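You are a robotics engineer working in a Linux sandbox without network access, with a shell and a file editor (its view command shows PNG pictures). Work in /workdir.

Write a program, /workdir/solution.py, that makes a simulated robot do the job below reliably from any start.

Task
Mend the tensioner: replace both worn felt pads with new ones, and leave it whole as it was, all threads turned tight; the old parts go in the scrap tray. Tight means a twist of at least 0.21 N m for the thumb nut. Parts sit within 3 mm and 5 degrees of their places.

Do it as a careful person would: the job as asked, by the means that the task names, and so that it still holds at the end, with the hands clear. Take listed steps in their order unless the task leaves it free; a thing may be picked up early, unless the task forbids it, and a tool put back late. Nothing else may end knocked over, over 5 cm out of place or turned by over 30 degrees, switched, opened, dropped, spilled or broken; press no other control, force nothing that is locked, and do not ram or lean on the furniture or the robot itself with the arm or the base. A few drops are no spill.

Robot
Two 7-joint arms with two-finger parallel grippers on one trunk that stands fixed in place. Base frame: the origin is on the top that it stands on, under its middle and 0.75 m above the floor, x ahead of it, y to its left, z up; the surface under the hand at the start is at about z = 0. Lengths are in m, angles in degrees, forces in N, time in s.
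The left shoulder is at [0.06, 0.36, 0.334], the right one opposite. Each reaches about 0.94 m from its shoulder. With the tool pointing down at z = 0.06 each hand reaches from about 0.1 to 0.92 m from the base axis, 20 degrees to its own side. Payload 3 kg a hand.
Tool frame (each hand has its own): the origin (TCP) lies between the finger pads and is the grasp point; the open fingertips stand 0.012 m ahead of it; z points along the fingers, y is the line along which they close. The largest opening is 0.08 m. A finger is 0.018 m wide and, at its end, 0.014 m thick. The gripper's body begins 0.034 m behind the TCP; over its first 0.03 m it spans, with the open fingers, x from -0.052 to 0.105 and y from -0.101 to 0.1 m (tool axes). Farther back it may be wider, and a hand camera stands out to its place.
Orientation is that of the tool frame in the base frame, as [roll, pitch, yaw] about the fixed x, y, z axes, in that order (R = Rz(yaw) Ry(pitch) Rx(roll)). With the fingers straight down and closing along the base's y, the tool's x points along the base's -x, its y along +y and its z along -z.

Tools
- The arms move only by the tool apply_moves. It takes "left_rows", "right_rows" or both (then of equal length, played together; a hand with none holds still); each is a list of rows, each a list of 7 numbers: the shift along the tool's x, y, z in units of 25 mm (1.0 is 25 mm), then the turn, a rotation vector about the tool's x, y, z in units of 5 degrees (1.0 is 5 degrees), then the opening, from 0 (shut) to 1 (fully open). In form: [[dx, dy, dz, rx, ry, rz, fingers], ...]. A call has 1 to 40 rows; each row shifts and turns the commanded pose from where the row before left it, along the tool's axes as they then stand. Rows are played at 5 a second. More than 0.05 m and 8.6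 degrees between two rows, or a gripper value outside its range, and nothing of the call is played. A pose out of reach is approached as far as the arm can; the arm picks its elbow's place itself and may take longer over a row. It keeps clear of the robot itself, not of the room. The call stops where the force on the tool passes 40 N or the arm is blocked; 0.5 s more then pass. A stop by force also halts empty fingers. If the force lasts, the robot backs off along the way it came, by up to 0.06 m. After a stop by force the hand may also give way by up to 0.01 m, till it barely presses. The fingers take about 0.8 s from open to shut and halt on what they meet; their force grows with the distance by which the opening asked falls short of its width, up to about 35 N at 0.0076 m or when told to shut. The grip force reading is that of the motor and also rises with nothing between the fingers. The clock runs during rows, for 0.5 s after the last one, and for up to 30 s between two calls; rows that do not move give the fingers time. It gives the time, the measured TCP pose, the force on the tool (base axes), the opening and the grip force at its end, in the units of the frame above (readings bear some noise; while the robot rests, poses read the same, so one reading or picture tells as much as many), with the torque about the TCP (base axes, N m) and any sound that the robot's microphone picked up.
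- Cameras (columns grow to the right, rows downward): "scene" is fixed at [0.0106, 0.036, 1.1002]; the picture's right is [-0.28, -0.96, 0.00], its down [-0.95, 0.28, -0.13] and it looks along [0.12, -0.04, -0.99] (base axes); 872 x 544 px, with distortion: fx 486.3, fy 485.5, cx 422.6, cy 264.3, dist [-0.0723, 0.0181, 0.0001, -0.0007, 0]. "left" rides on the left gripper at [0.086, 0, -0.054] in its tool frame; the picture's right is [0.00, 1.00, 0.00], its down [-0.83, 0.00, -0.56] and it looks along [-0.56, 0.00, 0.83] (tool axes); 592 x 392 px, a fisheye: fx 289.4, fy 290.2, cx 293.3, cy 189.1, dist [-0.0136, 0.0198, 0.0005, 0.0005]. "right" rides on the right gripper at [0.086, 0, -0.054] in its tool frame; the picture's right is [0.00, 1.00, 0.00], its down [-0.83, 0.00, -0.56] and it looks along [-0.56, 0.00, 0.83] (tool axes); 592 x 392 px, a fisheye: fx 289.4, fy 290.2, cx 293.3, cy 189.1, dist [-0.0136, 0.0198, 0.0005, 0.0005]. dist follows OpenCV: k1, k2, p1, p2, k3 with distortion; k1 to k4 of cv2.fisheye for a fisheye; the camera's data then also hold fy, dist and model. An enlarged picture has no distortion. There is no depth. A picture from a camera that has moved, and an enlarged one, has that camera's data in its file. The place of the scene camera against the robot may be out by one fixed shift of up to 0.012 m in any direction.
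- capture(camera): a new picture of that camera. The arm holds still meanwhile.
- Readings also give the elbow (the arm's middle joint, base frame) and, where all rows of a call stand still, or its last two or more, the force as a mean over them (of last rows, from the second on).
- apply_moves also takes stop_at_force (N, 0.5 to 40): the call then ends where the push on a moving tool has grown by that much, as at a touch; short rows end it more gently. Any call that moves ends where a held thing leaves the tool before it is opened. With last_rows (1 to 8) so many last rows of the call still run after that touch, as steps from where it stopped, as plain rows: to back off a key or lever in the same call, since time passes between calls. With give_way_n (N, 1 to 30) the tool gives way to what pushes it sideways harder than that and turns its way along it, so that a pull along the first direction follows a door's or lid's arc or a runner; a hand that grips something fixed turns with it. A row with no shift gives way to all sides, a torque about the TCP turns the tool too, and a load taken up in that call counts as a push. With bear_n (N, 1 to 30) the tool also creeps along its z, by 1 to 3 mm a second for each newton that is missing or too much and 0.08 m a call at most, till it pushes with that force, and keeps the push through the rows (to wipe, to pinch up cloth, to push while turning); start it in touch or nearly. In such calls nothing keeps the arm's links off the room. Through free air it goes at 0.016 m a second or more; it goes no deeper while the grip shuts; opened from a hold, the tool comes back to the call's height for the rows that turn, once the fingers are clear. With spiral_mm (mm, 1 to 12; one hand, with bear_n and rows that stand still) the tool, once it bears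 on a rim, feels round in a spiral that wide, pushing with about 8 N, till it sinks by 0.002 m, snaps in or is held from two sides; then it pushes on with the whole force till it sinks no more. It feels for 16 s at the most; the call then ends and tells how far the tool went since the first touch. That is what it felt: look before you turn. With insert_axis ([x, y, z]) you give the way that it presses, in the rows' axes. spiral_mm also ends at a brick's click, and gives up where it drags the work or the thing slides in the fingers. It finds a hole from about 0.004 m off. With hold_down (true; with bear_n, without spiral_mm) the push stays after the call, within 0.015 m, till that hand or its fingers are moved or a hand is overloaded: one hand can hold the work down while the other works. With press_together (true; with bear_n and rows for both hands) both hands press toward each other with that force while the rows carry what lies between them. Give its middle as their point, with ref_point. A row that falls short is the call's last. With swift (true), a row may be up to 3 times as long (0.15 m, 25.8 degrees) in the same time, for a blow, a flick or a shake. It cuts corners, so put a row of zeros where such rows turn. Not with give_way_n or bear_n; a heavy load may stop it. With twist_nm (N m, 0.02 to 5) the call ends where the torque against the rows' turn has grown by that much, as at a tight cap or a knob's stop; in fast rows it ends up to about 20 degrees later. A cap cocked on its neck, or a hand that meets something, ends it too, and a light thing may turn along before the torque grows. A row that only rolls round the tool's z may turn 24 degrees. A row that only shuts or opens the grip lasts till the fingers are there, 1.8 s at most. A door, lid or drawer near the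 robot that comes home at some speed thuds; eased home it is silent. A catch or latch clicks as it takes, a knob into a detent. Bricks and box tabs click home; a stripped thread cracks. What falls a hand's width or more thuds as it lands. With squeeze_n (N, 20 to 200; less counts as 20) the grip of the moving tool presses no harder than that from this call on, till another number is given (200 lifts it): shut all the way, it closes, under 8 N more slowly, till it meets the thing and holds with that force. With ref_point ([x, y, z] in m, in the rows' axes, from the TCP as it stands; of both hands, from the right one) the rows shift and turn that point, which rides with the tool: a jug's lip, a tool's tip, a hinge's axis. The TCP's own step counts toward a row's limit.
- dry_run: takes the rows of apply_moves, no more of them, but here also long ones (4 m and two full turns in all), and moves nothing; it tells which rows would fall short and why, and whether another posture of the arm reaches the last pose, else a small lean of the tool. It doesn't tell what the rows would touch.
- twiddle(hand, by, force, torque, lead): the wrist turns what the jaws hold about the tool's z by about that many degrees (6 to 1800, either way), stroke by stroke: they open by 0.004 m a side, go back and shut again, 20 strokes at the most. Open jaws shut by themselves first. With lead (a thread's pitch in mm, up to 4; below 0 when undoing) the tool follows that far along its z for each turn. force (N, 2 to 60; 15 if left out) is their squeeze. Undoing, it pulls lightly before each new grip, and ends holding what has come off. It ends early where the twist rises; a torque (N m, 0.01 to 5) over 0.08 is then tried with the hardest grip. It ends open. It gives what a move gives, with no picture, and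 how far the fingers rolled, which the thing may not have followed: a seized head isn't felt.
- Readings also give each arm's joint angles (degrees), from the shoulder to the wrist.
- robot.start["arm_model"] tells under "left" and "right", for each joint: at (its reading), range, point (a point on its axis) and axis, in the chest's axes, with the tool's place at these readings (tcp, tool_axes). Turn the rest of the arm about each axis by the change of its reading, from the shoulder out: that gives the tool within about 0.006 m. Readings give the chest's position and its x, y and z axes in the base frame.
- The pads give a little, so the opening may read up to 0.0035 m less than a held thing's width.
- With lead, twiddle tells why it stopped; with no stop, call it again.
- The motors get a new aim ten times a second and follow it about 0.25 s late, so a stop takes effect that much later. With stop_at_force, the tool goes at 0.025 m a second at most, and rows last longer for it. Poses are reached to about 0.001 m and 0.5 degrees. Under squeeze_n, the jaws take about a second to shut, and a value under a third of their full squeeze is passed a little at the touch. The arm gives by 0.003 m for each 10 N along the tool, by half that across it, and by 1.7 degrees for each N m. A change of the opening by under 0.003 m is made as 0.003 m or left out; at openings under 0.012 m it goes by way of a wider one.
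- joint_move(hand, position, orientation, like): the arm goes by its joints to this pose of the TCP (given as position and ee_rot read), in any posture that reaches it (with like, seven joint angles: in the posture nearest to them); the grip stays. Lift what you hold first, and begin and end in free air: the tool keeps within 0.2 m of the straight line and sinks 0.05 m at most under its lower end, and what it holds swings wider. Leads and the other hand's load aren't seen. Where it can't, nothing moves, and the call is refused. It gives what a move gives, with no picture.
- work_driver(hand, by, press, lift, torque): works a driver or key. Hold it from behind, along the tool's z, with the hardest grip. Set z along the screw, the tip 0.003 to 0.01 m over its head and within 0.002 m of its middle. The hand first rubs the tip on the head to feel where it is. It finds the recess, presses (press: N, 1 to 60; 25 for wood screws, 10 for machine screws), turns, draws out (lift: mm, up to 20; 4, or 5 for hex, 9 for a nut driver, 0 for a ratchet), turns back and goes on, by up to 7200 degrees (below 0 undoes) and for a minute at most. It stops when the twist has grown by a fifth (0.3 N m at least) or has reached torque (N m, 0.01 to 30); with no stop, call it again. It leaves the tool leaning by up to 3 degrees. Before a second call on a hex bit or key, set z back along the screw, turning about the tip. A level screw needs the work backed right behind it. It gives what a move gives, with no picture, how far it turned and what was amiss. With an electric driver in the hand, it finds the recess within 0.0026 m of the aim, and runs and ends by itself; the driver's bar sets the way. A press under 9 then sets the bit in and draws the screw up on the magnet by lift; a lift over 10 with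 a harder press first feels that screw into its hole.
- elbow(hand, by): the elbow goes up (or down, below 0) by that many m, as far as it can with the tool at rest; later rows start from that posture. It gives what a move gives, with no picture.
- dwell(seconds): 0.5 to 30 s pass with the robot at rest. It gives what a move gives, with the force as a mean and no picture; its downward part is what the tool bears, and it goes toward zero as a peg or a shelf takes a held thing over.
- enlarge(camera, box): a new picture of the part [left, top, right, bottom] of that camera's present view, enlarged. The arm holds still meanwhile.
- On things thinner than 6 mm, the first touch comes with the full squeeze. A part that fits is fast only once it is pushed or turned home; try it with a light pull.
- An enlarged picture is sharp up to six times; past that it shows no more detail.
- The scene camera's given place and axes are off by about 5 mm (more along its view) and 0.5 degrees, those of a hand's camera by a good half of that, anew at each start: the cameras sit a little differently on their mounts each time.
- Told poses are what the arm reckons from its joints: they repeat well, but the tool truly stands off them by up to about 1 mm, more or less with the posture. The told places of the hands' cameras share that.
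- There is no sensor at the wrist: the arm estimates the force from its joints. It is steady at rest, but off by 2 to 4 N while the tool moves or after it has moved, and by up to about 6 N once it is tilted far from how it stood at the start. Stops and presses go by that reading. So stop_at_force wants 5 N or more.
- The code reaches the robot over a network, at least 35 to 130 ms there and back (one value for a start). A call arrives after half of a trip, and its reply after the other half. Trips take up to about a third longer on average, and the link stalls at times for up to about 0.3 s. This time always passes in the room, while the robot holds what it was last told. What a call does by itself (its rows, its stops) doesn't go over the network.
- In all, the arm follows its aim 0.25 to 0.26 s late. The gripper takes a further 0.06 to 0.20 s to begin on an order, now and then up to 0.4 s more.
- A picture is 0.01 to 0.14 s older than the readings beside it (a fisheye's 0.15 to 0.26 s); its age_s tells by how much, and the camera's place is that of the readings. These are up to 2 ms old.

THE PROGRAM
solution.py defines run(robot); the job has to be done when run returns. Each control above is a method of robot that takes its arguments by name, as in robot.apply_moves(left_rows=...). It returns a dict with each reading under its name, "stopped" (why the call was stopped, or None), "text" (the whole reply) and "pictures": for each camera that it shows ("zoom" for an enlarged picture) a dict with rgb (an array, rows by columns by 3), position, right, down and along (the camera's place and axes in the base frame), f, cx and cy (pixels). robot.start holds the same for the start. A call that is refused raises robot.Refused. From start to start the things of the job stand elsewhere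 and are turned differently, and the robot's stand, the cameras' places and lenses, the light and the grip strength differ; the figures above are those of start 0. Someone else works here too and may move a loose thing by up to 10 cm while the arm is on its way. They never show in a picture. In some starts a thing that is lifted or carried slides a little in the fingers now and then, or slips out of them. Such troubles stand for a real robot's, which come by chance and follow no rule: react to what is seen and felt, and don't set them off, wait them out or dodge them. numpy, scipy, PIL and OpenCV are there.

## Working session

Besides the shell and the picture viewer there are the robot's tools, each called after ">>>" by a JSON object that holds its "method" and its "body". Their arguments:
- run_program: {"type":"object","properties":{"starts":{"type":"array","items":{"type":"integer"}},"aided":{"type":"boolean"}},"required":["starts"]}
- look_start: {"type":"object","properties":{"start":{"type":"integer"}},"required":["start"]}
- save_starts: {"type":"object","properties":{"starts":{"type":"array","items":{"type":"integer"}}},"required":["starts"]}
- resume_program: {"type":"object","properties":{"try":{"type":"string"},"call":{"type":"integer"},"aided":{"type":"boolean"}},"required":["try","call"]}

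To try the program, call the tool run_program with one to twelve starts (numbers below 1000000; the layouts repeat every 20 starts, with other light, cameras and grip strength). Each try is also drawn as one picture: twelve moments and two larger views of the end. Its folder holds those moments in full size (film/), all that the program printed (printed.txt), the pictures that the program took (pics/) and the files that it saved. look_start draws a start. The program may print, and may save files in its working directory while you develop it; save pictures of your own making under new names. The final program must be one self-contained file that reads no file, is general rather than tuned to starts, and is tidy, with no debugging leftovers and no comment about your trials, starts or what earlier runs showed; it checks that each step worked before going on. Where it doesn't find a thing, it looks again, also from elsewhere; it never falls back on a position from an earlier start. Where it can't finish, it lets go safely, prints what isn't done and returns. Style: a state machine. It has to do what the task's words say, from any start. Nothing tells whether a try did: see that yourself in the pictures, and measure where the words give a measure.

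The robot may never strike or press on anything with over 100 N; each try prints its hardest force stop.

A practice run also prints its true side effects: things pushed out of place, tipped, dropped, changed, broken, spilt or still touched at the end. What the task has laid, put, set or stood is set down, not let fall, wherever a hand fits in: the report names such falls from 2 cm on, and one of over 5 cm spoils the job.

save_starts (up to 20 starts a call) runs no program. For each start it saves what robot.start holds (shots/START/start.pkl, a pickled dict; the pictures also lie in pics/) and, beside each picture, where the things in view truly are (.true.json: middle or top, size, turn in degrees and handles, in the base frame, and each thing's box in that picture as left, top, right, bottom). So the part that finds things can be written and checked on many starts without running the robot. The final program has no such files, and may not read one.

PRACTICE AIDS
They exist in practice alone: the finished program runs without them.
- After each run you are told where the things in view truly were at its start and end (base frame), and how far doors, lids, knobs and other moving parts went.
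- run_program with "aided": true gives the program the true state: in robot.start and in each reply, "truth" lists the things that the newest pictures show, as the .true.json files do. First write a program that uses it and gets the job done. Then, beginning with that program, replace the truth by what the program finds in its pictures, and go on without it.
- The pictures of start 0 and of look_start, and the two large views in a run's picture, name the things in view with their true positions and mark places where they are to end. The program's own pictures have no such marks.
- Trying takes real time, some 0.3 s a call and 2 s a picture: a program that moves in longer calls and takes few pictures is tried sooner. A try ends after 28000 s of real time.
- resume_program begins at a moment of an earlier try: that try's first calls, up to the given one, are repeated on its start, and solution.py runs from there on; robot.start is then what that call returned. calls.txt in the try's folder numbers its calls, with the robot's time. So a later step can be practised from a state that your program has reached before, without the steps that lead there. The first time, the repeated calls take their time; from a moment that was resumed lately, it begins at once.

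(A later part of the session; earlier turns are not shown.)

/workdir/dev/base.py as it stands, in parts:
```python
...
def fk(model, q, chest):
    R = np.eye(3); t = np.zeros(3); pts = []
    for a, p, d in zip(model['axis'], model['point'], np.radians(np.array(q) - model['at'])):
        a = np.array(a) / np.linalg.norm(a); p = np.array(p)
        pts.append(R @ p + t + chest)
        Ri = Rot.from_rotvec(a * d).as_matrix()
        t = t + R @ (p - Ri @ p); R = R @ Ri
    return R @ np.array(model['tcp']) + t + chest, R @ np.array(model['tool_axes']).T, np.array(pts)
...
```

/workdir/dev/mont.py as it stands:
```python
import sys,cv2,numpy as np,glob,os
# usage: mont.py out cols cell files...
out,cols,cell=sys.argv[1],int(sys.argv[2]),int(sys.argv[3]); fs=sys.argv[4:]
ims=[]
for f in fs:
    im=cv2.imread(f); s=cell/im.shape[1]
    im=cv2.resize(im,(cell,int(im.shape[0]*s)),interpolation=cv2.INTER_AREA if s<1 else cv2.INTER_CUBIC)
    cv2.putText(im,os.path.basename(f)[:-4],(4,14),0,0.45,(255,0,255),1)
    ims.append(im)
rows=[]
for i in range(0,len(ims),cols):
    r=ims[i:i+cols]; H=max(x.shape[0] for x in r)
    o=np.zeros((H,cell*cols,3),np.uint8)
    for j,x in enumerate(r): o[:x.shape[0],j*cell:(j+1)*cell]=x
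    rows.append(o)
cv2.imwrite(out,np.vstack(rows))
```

View /tmp/m.png

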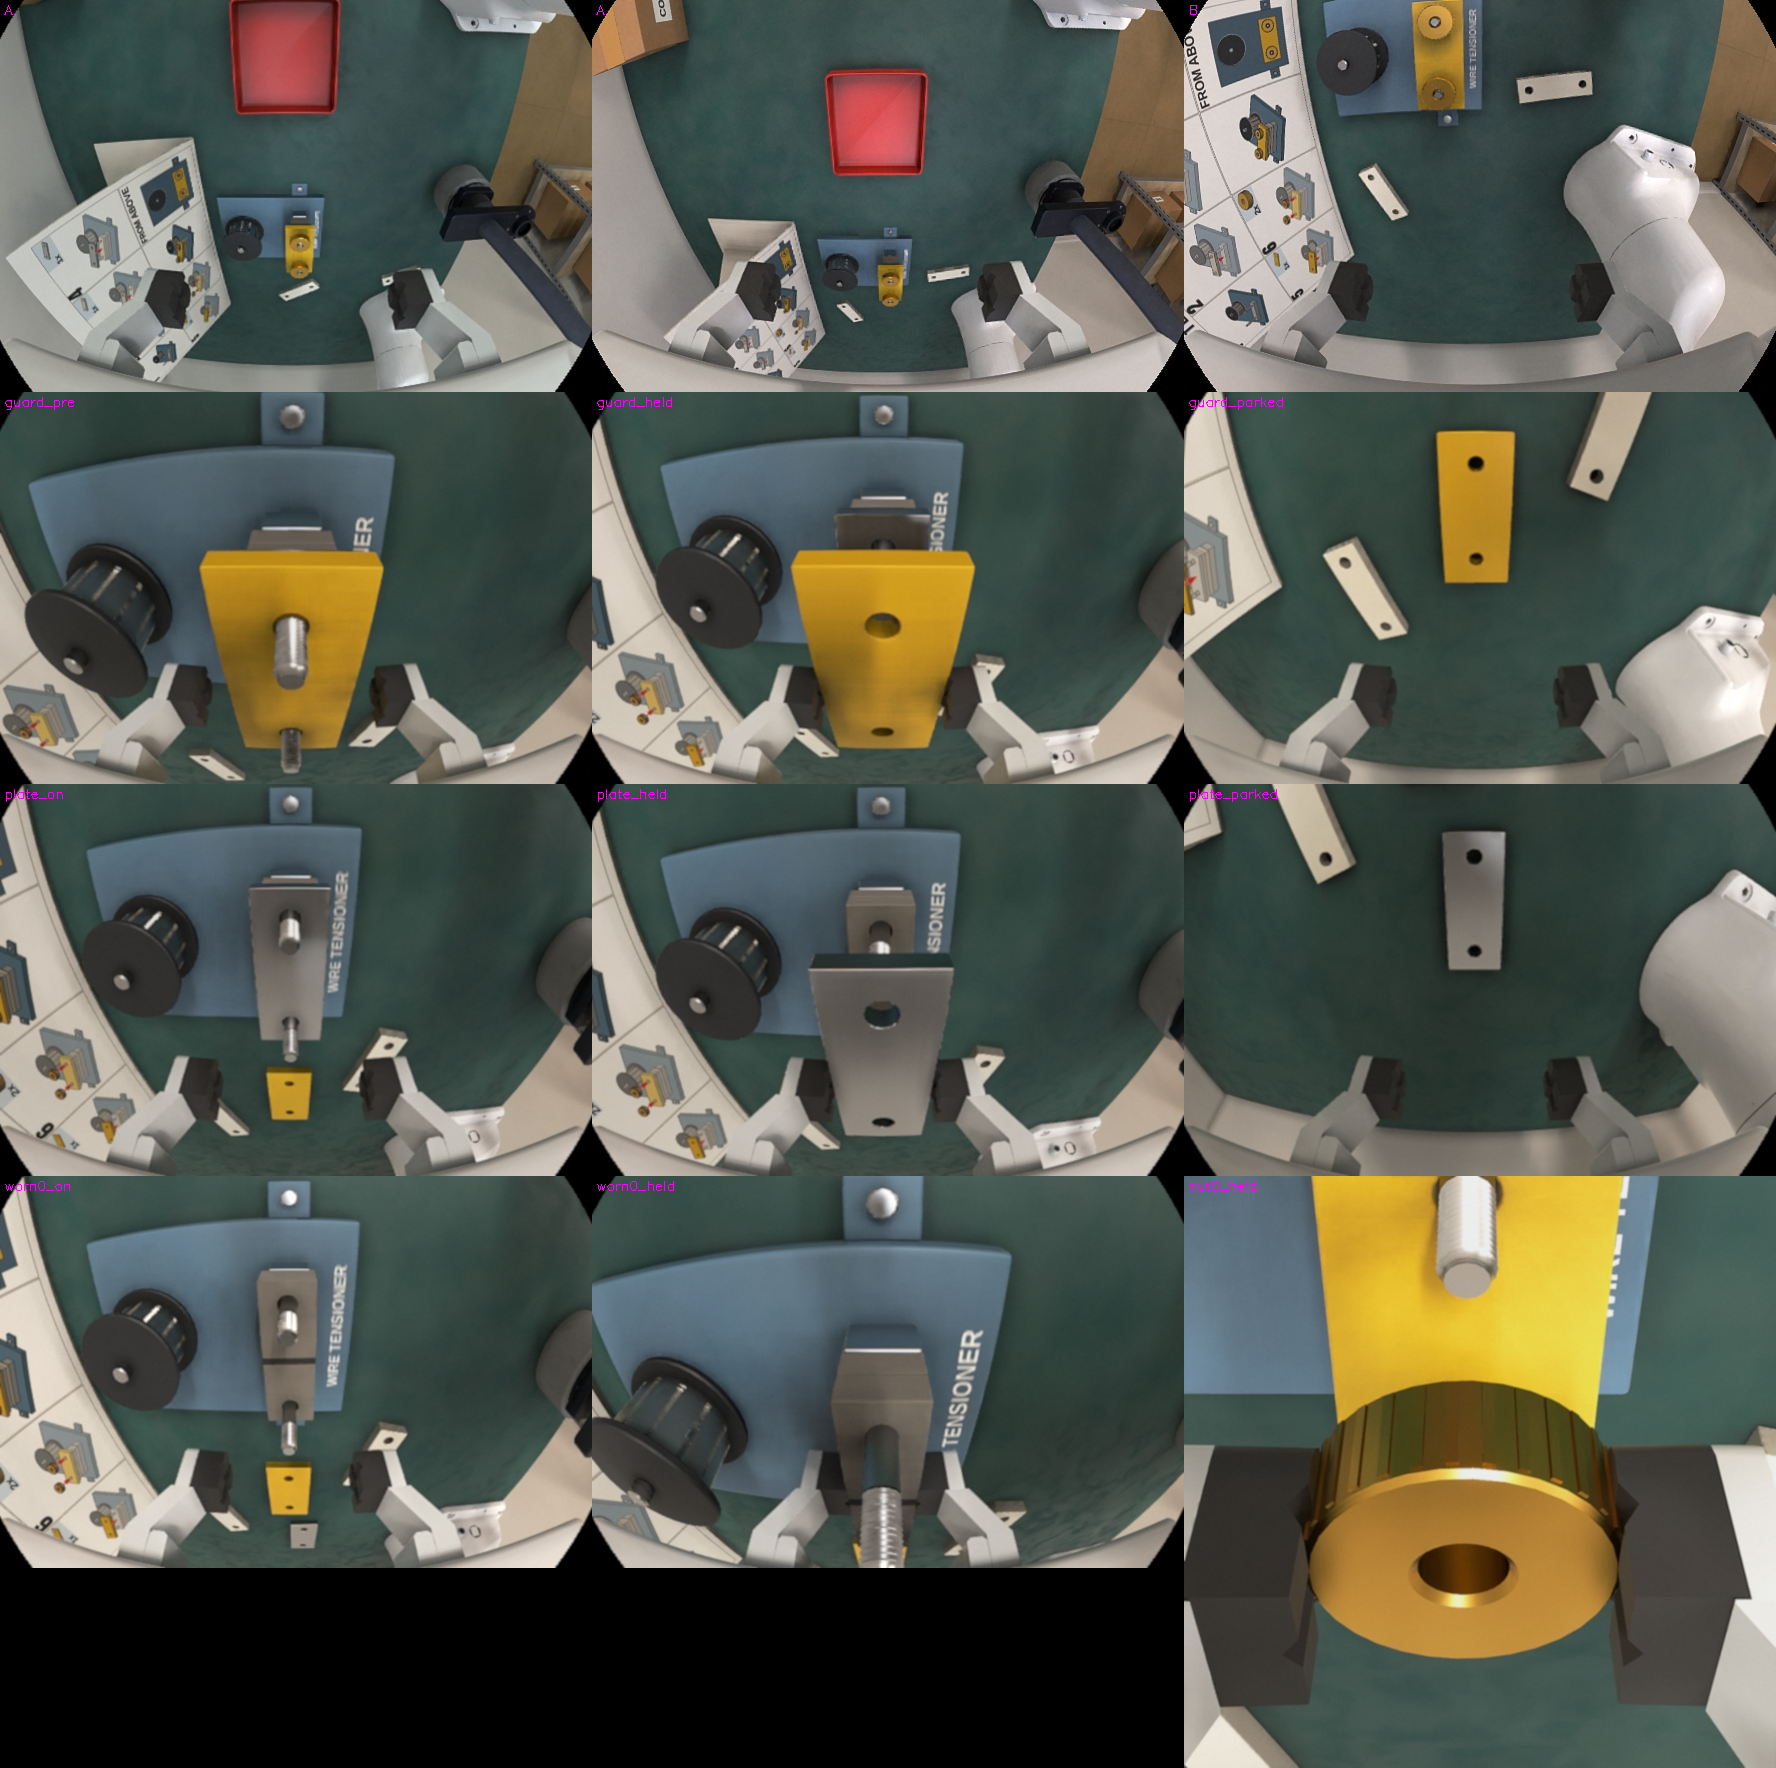

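```bash
cd /workdir; cat dev/e7.py | head -70; echo -------; cat dev/e9.py; echo ------; grep -h "TEXT" runs/01[0-3]*/printed.txt | cut -c1-330 | sort | uniq -c | sort -rn | awk '{$1="";print}' | sed 's/[0-9.]\+/#/g' | sort | uniq | head -20
```

```text
h = 'right'
def find(b, name):
    r = b.r.capture(camera=h)
    return [t for t in r['truth'] if t['name'] == name and 'centre' in t]
def must(b):
    if b.last['stopped']: raise RuntimeError('stopped')
def stroke(b, sign, dz, n=8, a=4.5, **kw):
    rows = [[0, 0, 0, 0, 0, 0, 0.5]] + [[0, 0, dz / 0.025, 0, 0, 0, 0.5]] + [[0, 0, 0, 0, 0, -sign * a, 0.5]] * n + [[0, 0, 0, 0, 0, 0, 0.5]] + [[0, 0, 0, 0, 0, 0, 0.0]]
    b.play(h, rows)
    return b.play(h, [[0, 0, 0, 0, 0, sign * a, 0.0]] * n, **kw)
def run(robot):
    b = Bot(robot); b.grip[h] = 0.0
    x, y = 0.287, -0.02
    R = down(-90)
    b.play(h, [[0, 0, 0, 0, 0, 0, 0]] * 3, bear_n=8, spiral_mm=2)
    print(b.last['text'])
    b.fingers(h, 0.6)
    b.go(h, [x, y, 0.125], R); must(b)
    print(find(b, 'pressure plate'))
    pos = (0.29, 0.18)
    b.go(h, [*pos, 0.125], R, grip=0.8); b.go(h, [*pos, 0.03]); b.go(h, [*pos, 0.0135], step=0.003, stop_at_force=8); b.fingers(h, 0)
    b.go(h, [*pos, 0.11]); b.go(h, [x, y, 0.105]); b.go(h, [x, y, 0.065], step=0.002, stop_at_force=6)
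    b.fingers(h, 0.7); b.go(h, [x, y, 0.125]); print(find(b, 'wire guard'))
    for i, (pos, sy) in enumerate((((0.328, -0.18), -0.032), ((0.38, -0.19), 0.032))):
        b.go(h, [*pos, 0.125], R, grip=0.6); b.go(h, [*pos, 0.04]); b.snap(h, f'nut{i}_at40'); b.go(h, [*pos, 0.017], step=0.003, stop_at_force=8); b.fingers(h, 0)
        b.go(h, [*pos, 0.115]); b.go(h, [x, y + sy, 0.11]); b.go(h, [x, y + sy, 0.11], down(-160))
        b.snap(h, f'nut{i}_over', [220, 200, 370, 350])
        b.go(h, [x, y + sy, 0.08], step=0.002, stop_at_force=6)
        b.snap(h, f'nut{i}_on', [220, 200, 370, 350])
        p, Rn = b.pose(h)
        b.go(h, p - [0, 0, 0.001])
        b.play(h, [[0, 0, 0, 0, 0, 0, 0.5], [0, 0, 0, 0, 0, 0, 0.5]] + [[0, 0, 0, 0, 0, 0, 0.0]])
        b.go(h, [x, y + sy, p[2] - 0.001], down(20), grip=0.5, turn=8.5) if False else None
        for k in range(16):
            stroke(b, 1, 0.000625 if k else 0, twist_nm=0.2 if i == 0 else 0.12) if k else b.play(h, [[0, 0, 0, 0, 0, -4.5, 0.0]] * 8 + [[0, 0, 0, 0, 0, 4.5, 0.0]] * 8)
            st = b.last['stopped']
            print('NUT', k, [(t['centre'], t['yaw']) for t in find(b, 'thumb nut') if abs(t['centre'][1] - y - sy) < 0.01])
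            if st: break
        b.call(h, 'dwell', seconds=1)
        for k in range(4):
            b.play(h, [[0, 0, 0, 0, 0, 0.4, 0.0]])
        print('NUT', [(t['centre'], t['yaw']) for t in find(b, 'thumb nut') if abs(t['centre'][1] - y - sy) < 0.01])
        b.fingers(h, 0.5)
        p, Rn = b.pose(h)
        b.go(h, [p[0], p[1], 0.125]); b.go(h, [p[0], p[1], 0.125], R)
-------
h = 'right'
def find(b, name):
    r = b.r.capture(camera=h)
    return [t for t in r['truth'] if t['name'] == name and 'centre' in t]
def must(b):
    if b.last['stopped']: raise RuntimeError('stopped')
def run(robot):
    b = Bot(robot); b.grip[h] = 0.5
    b.show = lambda *a: None
    x, y = 0.287, -0.02
    R = down(-90)
    def nut(sy): return [(t['centre'][2], t['yaw']) for t in find(b, 'thumb nut') if abs(t['centre'][1] - y - sy) < 0.01]
    def log(tag, sy):
        L = b.last
        print(tag, 'yaw', L['right_ee_rot'][2], 'cmd', round(Rot.from_matrix(b.cmd[h][1]).as_euler('xyz', degrees=True)[2], 1), 'z', L['right_position'][2], 'Mz', L['right_moment'][2], 'Fz', L['right_contact_force'][2], 'op', L['right_opening'], nut(sy), L['stopped'], [l for l in L['text'].split('\n') if 'sound' in l or 'hear' in l])
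    sy = 0.032
    b.go(h, [x, y + sy, 0.125], down(-20)); b.go(h, [x, y + sy, 0.081]); b.fingers(h, 0)
    log('grip', sy)
    for k in range(14):
        b.play(h, [[0, 0, 0, 0, 0, 1.0, 0.0]]); log('tight', sy)
    for k in range(14):
        b.play(h, [[0, 0, 0, 0, 0, -1.0, 0.0]]); log('loose', sy)
    for k in range(6):
        b.play(h, [[0, 0, 0, 0, 0, -4.0, 0.0]]); log('loose', sy)
    for k in range(30):
        b.play(h, [[0, 0, 0, 0, 0, 1.2, 0.0]]); log('tight', sy)
    b.fingers(h, 0.5)
------
 TEXT: ['head pan, tilt: [-#, #]', "stopped in row # (right hand): the force on the tool changed by as much as was asked; the commanded pose now lies on the row's line, as far along as the tool got"]
 TEXT: ['head pan, tilt: [-#, #]', 'fingers rolled: #', 'strokes: #']
 TEXT: ['head pan, tilt: [-#, #]', 'stopped in row # (right hand): the held thing left the tool; the commanded pose is now the measured one']
 TEXT: ['head pan, tilt: [-#, #]', 'stopped in row # (right hand): the torque grew by the amount asked; the commanded pose is now the measured one']
 TEXT: ['head pan, tilt: [-#, #]', 'stops so far: #, the hardest at # N', "stopped in row # (right hand): the force on the tool changed by as much as was asked; the commanded pose now lies on the row's line, as far along as the tool got"]
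 TEXT: ['head pan, tilt: [-#, #]', 'stops so far: #, the hardest at # N', 'stopped in row # (right hand): the force on the tool passed its limit at # N (the readings are from after the stop); the commanded pose is now the measured one']
 TEXT: ['head pan, tilt: [-#, #]', 'stops so far: #, the hardest at # N', 'stopped in row # (right hand): the torque grew by the amount asked; the commanded pose is now the measured one']
 TEXT: ['head pan, tilt: [-#, #]', 'stops so far: #, the hardest at # N']
 TEXT: ['head pan, tilt: [-#, #]']
 TEXT: ['the right tool went since the first touch: [-#, #, -#]', 'head pan, tilt: [-#, #]', 'stopped in row # (right hand): it sank and bears again, or is held from two sides; the commanded pose is now the measured one']
```

```bash
cd /workdir; python dev/mont.py /tmp/m.png 3 500 runs/009_start1/{nut0_low,nut0_parked,nut0_parkedz,bare2,bare3,bare2z}.png runs/010_start1/{new1_at125,plate_at125,worn1_parked}.png
```

```text
(no output)
```

View /tmp/m.png

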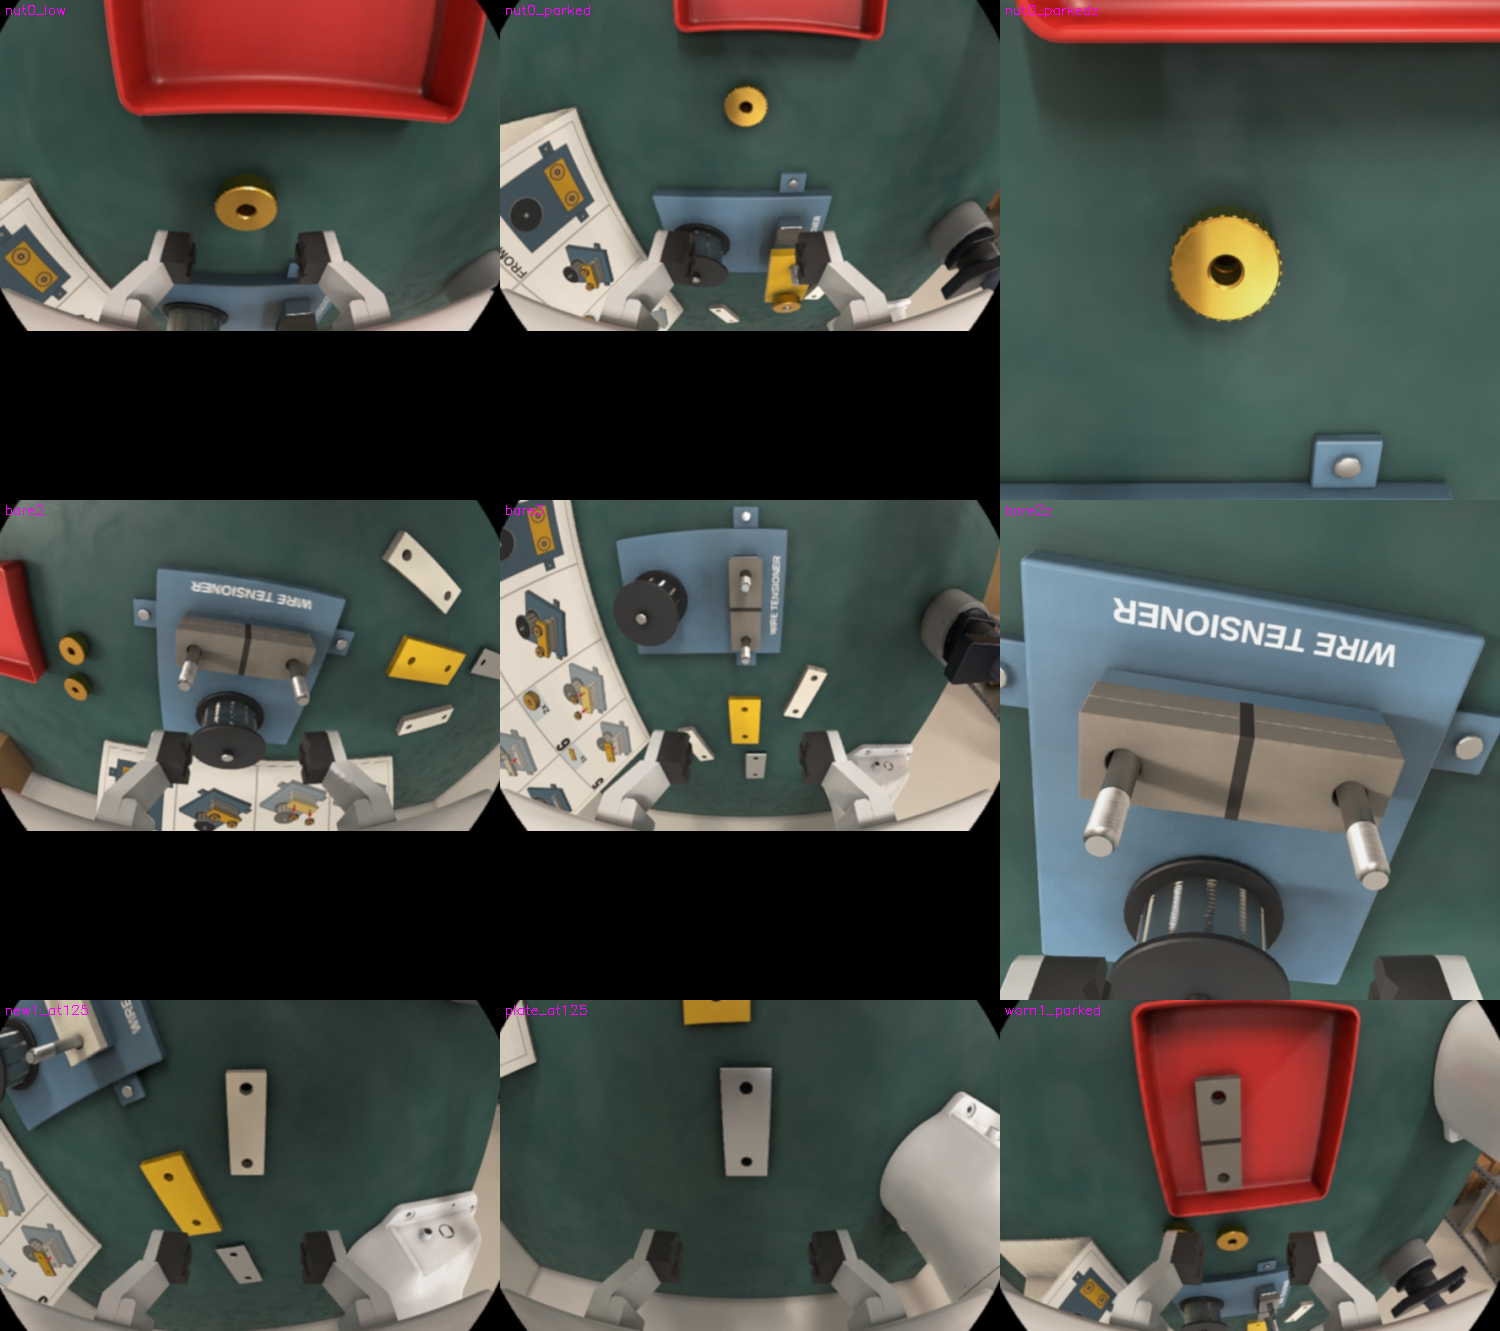

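```bash
cd /workdir; grep -E "^(grip|tight|loose)" runs/013_start1/printed.txt | awk '{print $1,$3,$5,"Mz",$9,"Fz",$11,"op",$13,$15}' | tr -d ')]' | column -c 200 | head -40; grep -A25 "def stroke" dev/e5.py | head -50; ls runs/014_start100/pics | head; cat runs/014_start100/pics/*_right.json | head -c 900
```

```text
def stroke(b, sign, dz, n=8, a=4.5, **kw):
    rows = [[0, 0, 0, 0, 0, 0, 0.5]] + [[0, 0, dz / 0.025, 0, 0, 0, 0.5]] + [[0, 0, 0, 0, 0, -sign * a, 0.5]] * n + [[0, 0, 0, 0, 0, 0, 0.5]] + [[0, 0, 0, 0, 0, 0, 0.0]] + [[0, 0, 0, 0, 0, sign * a, 0.0]] * n
    return b.play(h, rows, **kw)
def setdown(b, xy, z, R, og, name):
    b.go(h, [xy[0], xy[1], 0.125], R)
    b.go(h, [xy[0], xy[1], z + 0.008], R)
    b.go(h, [xy[0], xy[1], z - 0.006], R, step=0.002, stop_at_force=6)
    b.fingers(h, og)
    b.go(h, [xy[0], xy[1], z + 0.03], R)
    b.snap(h, name + '_low')
    b.go(h, [xy[0], xy[1] + 0.02, 0.125], R)
    b.snap(h, name + '_parked'); b.snap(h, name + '_parkedz', [200, 30, 400, 230])
def run(robot):
    b = Bot(robot)
    T = [t for t in robot.start['truth'] if t['name'] == 'wire guard'][0]['centre']; x, y = T[:2]
    p, R = b.pose('left')
    b.go('left', [p[0], p[1], 0.45]); b.go('left', [0.50, 0.40, 0.60])
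    p, R = b.pose(h)
    b.go(h, [p[0], p[1], 0.42]); b.go(h, [0.33, -0.15, 0.40])
    park_left(b, [60, -8, -60, 70, 0, 115, 0])
    R = down(-90)
    b.go(h, [x, y, 0.2], R)
    for i, yaw in enumerate((-90, -170, -10)):
        b.go(h, [x, y, 0.15], down(yaw)); b.go(h, [x, y, 0.14], down(yaw))
        b.snap(h, f'cal{i}', [170, 60, 420, 310])
    spots = {'nut0': (0.33, y - 0.16), 'nut1': (0.38, y - 0.17), 'guard': (0.29, y + 0.2), 'plate': (0.27, y + 0.33)}
000_left.json
000_left.png
000_right.json
000_right.png
000_scene.json
000_scene.png
010_right.json
010_right.png
013_right.json
013_right.png
{"position": [0.5407, -0.1034, 0.404], "right": [-0.0017, 1.0, -0.0002], "down": [0.8267, 0.0015, 0.5626], "along": [0.5626, 0.0007, -0.8267], "f": 289.4, "cx": 293.3, "cy": 189.1, "fy": 290.2, "dist": [-0.0136, 0.0198, 0.0005, 0.0005], "model": "fisheye", "age_s": 0.168}{"position": [0.2999, -0.2565, 0.384], "right": [-1.0, -0.0017, 0.0004], "down": [-0.0012, 0.828, 0.5608], "along": [-0.0012, 0.5607, -0.828], "f": 289.4, "cx": 293.3, "cy": 189.1, "fy": 290.2, "dist": [-0.0136, 0.0198, 0.0005, 0.0005], "model": "fisheye", "age_s": 0.189}{"position": [0.2566, 0.0438, 0.3239], "right": [-1.0, -0.0014, 0.0005], "down": [-0.0008, 0.828, 0.5607], "along": [-0.0012, 0.5607, -0.828], "f": 289.4, "cx": 293.3, "cy": 189.1, "fy": 290.2, "dist": [-0.0136, 0.0198, 0.0005, 0.0005], "model": "fisheye", "age_s": 0.169}{"position": [0.2868, -0.0062, 0.274], "right": [-1.0, -0.0016, 0.0007], "down": [-0bash: column: command not found
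```

```bash
cd /workdir; grep -E "^(grip|tight|loose)" runs/013_start1/printed.txt | awk '{printf "%s %s/%s M%s op%s n%s | ", substr($1,1,1),$3,$5,$9,$13,$15; if (NR%4==0) print ""}' | tr -d ')]' ; sed -n 26,50p dev/e5.py; grep -E "^r t" runs/008_start1/printed.txt | head -24 | sed 's/ err.*F/ F/; s/ q .*stop/ stop/' | cut -c1-170
```

```text
g -20.4/-20.0 M0.13 op0.0292 n71.0 | t -25.1/-25.0 M0.35 op0.029 n71.0 | t -30.6/-30.0 M-0.05 op0.0286 n71.0 | t -34.7/-35.0 M0.33 op0.0286 n71.0 | 
t -39.3/-40.0 M0.61 op0.0286 n68.0 | t -44.4/-45.0 M0.63 op0.0288 n67.0 | t -49.7/-50.0 M0.27 op0.029 n67.0 | t -54.9/-55.0 M0.38 op0.0292 n67.0 | 
t -60.0/-60.0 M0.24 op0.029 n67.0 | t -65.5/-65.0 M-0.03 op0.0286 n67.0 | t -69.5/-70.0 M0.49 op0.0286 n67.0 | t -74.4/-75.0 M0.53 op0.0286 n66.0 | 
t -79.9/-80.0 M0.08 op0.029 n66.0 | t -84.8/-85.0 M0.29 op0.0292 n66.0 | t -89.9/-90.0 M0.14 op0.029 n66.0 | l -86.2/-85.0 M-0.2 op0.0292 n66.0 | 
l -80.7/-80.0 M-0.03 op0.0292 n66.0 | l -75.6/-75.0 M-0.09 op0.0288 n66.0 | l -70.7/-70.0 M0.23 op0.0286 n66.0 | l -66.0/-65.0 M-0.38 op0.0286 n67.0 | 
l -61.0/-60.0 M-0.27 op0.0283 n72.0 | l -55.7/-55.0 M-0.14 op0.0283 n77.0 | l -50.7/-50.0 M-0.15 op0.0283 n82.0 | l -45.5/-45.0 M-0.04 op0.0283 n87.0 | 
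l -40.6/-40.0 M0.07 op0.0283 n92.0 | l -35.6/-35.0 M-0.01 op0.0283 n97.0 | l -30.6/-30.0 M0.07 op0.0283 n102.0 | l -25.4/-25.0 M0.08 op0.0283 n108.0 | 
l -20.4/-20.0 M0.02 op0.0283 n113.0 | l -0.4/0.0 M0.07 op0.0283 n133.0 | l 20.1/20.0 M0.11 op0.0283 n153.0 | l 39.9/40.0 M0.07 op0.0283 n173.0 | 
l 59.8/60.0 M-0.04 op0.0283 n-167.0 | l 79.8/80.0 M0.07 op0.0283 n-147.0 | l 83.3/100.0 M0.01 op0.0283 n-143.0 | t 77.3/94.0 M-0.11 op0.0283 n-149.0 | 
t 71.3/88.0 M0.05 op0.0283 n-155.0 | t 65.6/82.0 M0.12 op0.0283 n-161.0 | t 59.6/76.0 M0.08 op0.0283 n-167.0 | t 53.3/70.0 M-0.03 op0.0283 n-173.0 | 
t 47.2/64.0 M0.04 op0.0283 n-179.0 | t 41.5/58.0 M-0.07 op0.0283 n176.0 | t 35.3/52.0 M0.06 op0.0283 n169.0 | t 29.5/46.0 M0.1 op0.0283 n163.0 | 
t 23.2/40.0 M0.09 op0.0283 n157.0 | t 17.5/34.0 M0.13 op0.0283 n152.0 | t 11.5/28.0 M0.05 op0.0283 n146.0 | t 5.3/22.0 M0.16 op0.0283 n139.0 | 
t -0.8/16.0 M0.19 op0.0283 n133.0 | t -6.6/10.0 M0.02 op0.0283 n128.0 | t -12.8/4.0 M0.16 op0.0283 n121.0 | t -18.5/-2.0 M-0.02 op0.0283 n116.0 | 
t -24.4/-8.0 M0.06 op0.0283 n110.0 | t -30.5/-14.0 M0.1 op0.0283 n104.0 | t -36.5/-20.0 M0.15 op0.0283 n98.0 | t -42.5/-26.0 M0.12 op0.0283 n92.0 | 
t -48.3/-32.0 M0.24 op0.0283 n86.0 | t -54.1/-38.0 M0.16 op0.0283 n81.0 | t -59.9/-44.0 M0.38 op0.0283 n76.0 | t -65.7/-50.0 M0.43 op0.0286 n71.0 | 
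t -71.6/-56.0 M0.59 op0.0286 n67.0 | t -77.7/-62.0 M0.24 op0.029 n66.0 | t -83.9/-68.0 M0.29 op0.0292 n66.0 | t -90.3/-74.0 M0.13 op0.029 n66.0 | 
t -96.5/-80.0 M0.05 op0.0286 n66.0 |     b.go(h, [x, y, 0.2], R)
    for i, yaw in enumerate((-90, -170, -10)):
        b.go(h, [x, y, 0.15], down(yaw)); b.go(h, [x, y, 0.14], down(yaw))
        b.snap(h, f'cal{i}', [170, 60, 420, 310])
    spots = {'nut0': (0.33, y - 0.16), 'nut1': (0.38, y - 0.17), 'guard': (0.29, y + 0.2), 'plate': (0.27, y + 0.33)}
    for i, sy in enumerate((-0.032, 0.032)):
        b.go(h, [x, y + sy, 0.11], down(-70), grip=0.5)
        b.go(h, [x, y + sy, 0.11], down(20))
        b.go(h, [x, y + sy, 0.081], step=0.01, stop_at_force=8)
        for k in range(15):
            stroke(b, -1, -0.000625 if k else 0)
        p, _ = b.pose(h)
        b.go(h, p + [0, 0, 0.02], step=0.004, stop_at_force=10)
        b.go(h, [x, y + sy, 0.125], R)
        b.snap(h, f'nut{i}_held', [220, 200, 370, 350])
        setdown(b, spots[f'nut{i}'], 0.0165, R, 0.55, f'nut{i}')
    for name, zt, w in (('guard', 0.064, 0.044), ('plate', 0.056, 0.036), ('worn1', 0.048, 0.028), ('worn0', 0.038, 0.028)):
        b.go(h, [x, y, 0.125], R, grip=(w + 0.016) / 0.08)
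        b.snap(h, name + '_on'); b.snap(h, name + '_onz', [180, 60, 410, 290])
        b.go(h, [x, y, 0.085], R)
        b.go(h, [x, y, zt + 0.0055], R, step=0.005, stop_at_force=8)
        b.snap(h, name + '_pre')
        b.fingers(h, 0.0)
        b.go(h, [x, y, 0.105], step=0.005, stop_at_force=15)
        b.snap(h, name + '_held'); b.snap(h, name + '_heldz', [180, 140, 410, 370])
```

```bash
cd /workdir; grep -ho "stop [^N].*" runs/0*/printed.txt | sed 's/[0-9.]\+/#/g' | sort | uniq -c | sort -rn | head; python - <<'E'
import pickle,sys,glob
sys.path.insert(0,'dev')
from base import *
for s in sorted(glob.glob('shots/*/start.pkl'))[:20:4]:
    S=pickle.load(open(s,'rb'))
    p,R,_=fk(S['arm_model']['left'],[60,-8,-60,70,0,115,0],np.array(S['chest position']))
    print(s,p.round(3),Rot.from_matrix(R).as_euler('xyz',degrees=True).round(1),S['left_position'],S['right_position'],S['right_ee_rot'],S['arm_model']['right']['point'][5],S['arm_model']['right']['tcp'])
import json
print(json.load(open('shots/0/pics/000_scene.true.json')) if glob.glob('shots/0/pics/000_scene.true.json') else glob.glob('shots/0/*'))
E
grep -h "^r t" runs/009_start1/printed.txt | grep -o "op [0-9.]* [0-9.]*" | awk '{print $2}' | sort | uniq -c | sort -rn | head -12 | tr '\n' ' '; grep -h "DRY" runs/0*/printed.txt | grep -v " ok" | head -3 | cut -c1-300
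```

```text
     18 stop stopped in row # (right hand): the force on the tool passed its limit at # N (the readings are from after the stop); the commanded pose is now the measured one
     18 stop stopped in row # (right hand): the force on the tool changed by as much as was asked; the commanded pose now lies on the row's line, as far along as the tool got
      2 stop stopped in row # (right hand): the torque grew by the amount asked; the commanded pose is now the measured one
      2 stop stopped in row # (right hand): the held thing left the tool; the commanded pose is now the measured one
      1 stop stopped in row # (right hand): it sank and bears again, or is held from two sides; the commanded pose is now the measured one
      1 stop it has come off its thread and is still held
shots/0/start.pkl [0.522 0.399 0.676] [-173.1   -1.   179.6] [0.5385, 0.4012, 0.2748] [0.6341, -0.1604, 0.3535] [180.0, 0.0, -180.0] [0.5512, -0.1902, 0.2264] [0.6342, -0.1604, 0.0194]
shots/12/start.pkl [0.522 0.399 0.676] [-173.1   -1.   179.6] [0.5067, 0.4035, 0.3372] [0.6775, -0.1728, 0.3146] [180.0, 0.0, 180.0] [0.5937, -0.1995, 0.1877] [0.6775, -0.1728, -0.0193]
shots/16/start.pkl [0.522 0.399 0.676] [-173.1   -1.   179.6] [0.5774, 0.229, 0.3624] [0.5616, -0.2996, 0.3428] [-180.0, 0.0, 180.0] [0.4743, -0.3095, 0.2157] [0.5617, -0.2996, 0.0087]
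shots/2/start.pkl [0.522 0.399 0.676] [-173.1   -1.   179.7] [0.5289, 0.4053, 0.3331] [0.5548, -0.0769, 0.2757] [179.9, 0.1, -180.0] [0.4786, -0.1214, 0.1485] [0.5548, -0.0769, -0.0584]
shots/6/start.pkl [0.522 0.4   0.676] [-173.1   -1.   179.6] [0.4096, 0.533, 0.2848] [0.5566, 0.0551, 0.3475] [-180.0, -0.1, -180.0] [0.4903, -0.0019, 0.2205] [0.5568, 0.0553, 0.0134]
{'time_s': 0.0, 'things': [{'name': 'felt pad', 'centre': [0.059, 0.227, 0.005], 'size': [0.088, 0.028, 0.01], 'yaw': -160.0, 'tilt': 0, 'foot_top_z': [0.0, 0.01], 'box': [316, 305, 349, 345]}, {'name': 'felt pad', 'centre': [0.285, 0.264, 0.005], 'size': [0.088, 0.028, 0.01], 'yaw': -146.0, 'tilt': 0, 'foot_top_z': [0.0, 0.01], 'box': [273, 216, 310, 250]}, {'name': 'pressure plate', 'centre': [0.287, 0.08, 0.052], 'size': [0.094, 0.036, 0.008], 'yaw': -90.0, 'tilt': 0, 'foot_top_z': [0.048, 0.056]}, {'name': 'wire guard', 'centre': [0.287, 0.08, 0.06], 'size': [0.102, 0.044, 0.008], 'yaw': -90.0, 'tilt': 0, 'foot_top_z': [0.056, 0.064], 'box': [340, 188, 392, 220]}, {'name': 'thumb nut', 'centre': [0.287, 0.112, 0.072], 'size': [0.03, 0.03, 0.016], 'yaw': -90.0, 'tilt': 0, 'foot_top_z': [0.064, 0.08], 'box': [344, 199, 358, 214]}, {'name': 'thumb nut', 'centre': [0.287, 0.048, 0.072], 'size': [0.03, 0.03, 0.016], 'yaw': -90.0, 'tilt': 0, 'foot_top_z': [0.064, 0.08], 'box': [372, 191, 387, 206]}, {'name': 'worn felt pad', 'centre': [0.287, 0.08, 0.033], 'size': [0.088, 0.028, 0.01], 'yaw': -90.0, 'tilt': 0, 'foot_top_z': [0.028, 0.038]}, {'name': 'worn felt pad', 'centre': [0.287, 0.08, 0.043], 'size': [0.088, 0.028, 0.01], 'yaw': -90.0, 'tilt': 0, 'foot_top_z': [0.038, 0.048]}, {'name': 'scrap tray', 'top': [0.307, -0.21, 0.004], 'size': [0.144, 0.124], 'yaw': -90.0}, {'name': 'leaflet', 'centre': [0.542,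 0.116, 0.133], 'size': [0.42, 0.193, 0.265], 'yaw': -90.0, 'tilt': 0, 'foot_top_z': [0.0, 0.265], 'box': [182, -2, 423, 176]}, {'name': 'stock carton', 'centre': [0.647, -0.44, 0.05], 'size': [0.17, 0.12, 0.1], 'yaw': -87.0, 'tilt': 0, 'foot_top_z': [0.0, 0.1], 'box': [494, -29, 590, 48]}]}
DRY (0.059, 0.227, -160) 7 {'stopped': None, 'right hand would fall short': 'row 3, 4, 5, 6, 7 (row 3: the arm would meet the other arm; short by 0.034 m and 10.0 degrees; no clear posture reaches the last pose from here)'}
DRY (0.059, 0.227, -90) 7 {'stopped': None, 'right hand would fall short': 'row 3, 4, 5, 6, 7 (row 3: the arm would meet the other arm; short by 0.022 m and 0.0 degrees; no clear posture reaches the last pose from here; it does with the tool turned by [30.0, 0.0, 0.0] degrees about the base axes)'}
DRY (0.059, 0.227, -110) 7 {'stopped': None, 'right hand would fall short': 'row 3, 4, 5, 6, 7 (row 3: the arm would meet the other arm; short by 0.022 m and 2.0 degrees; no clear posture reaches the last pose from here; it does with the tool turned by [27.0, 13.0, 0.0] degrees about the base axes)'
```

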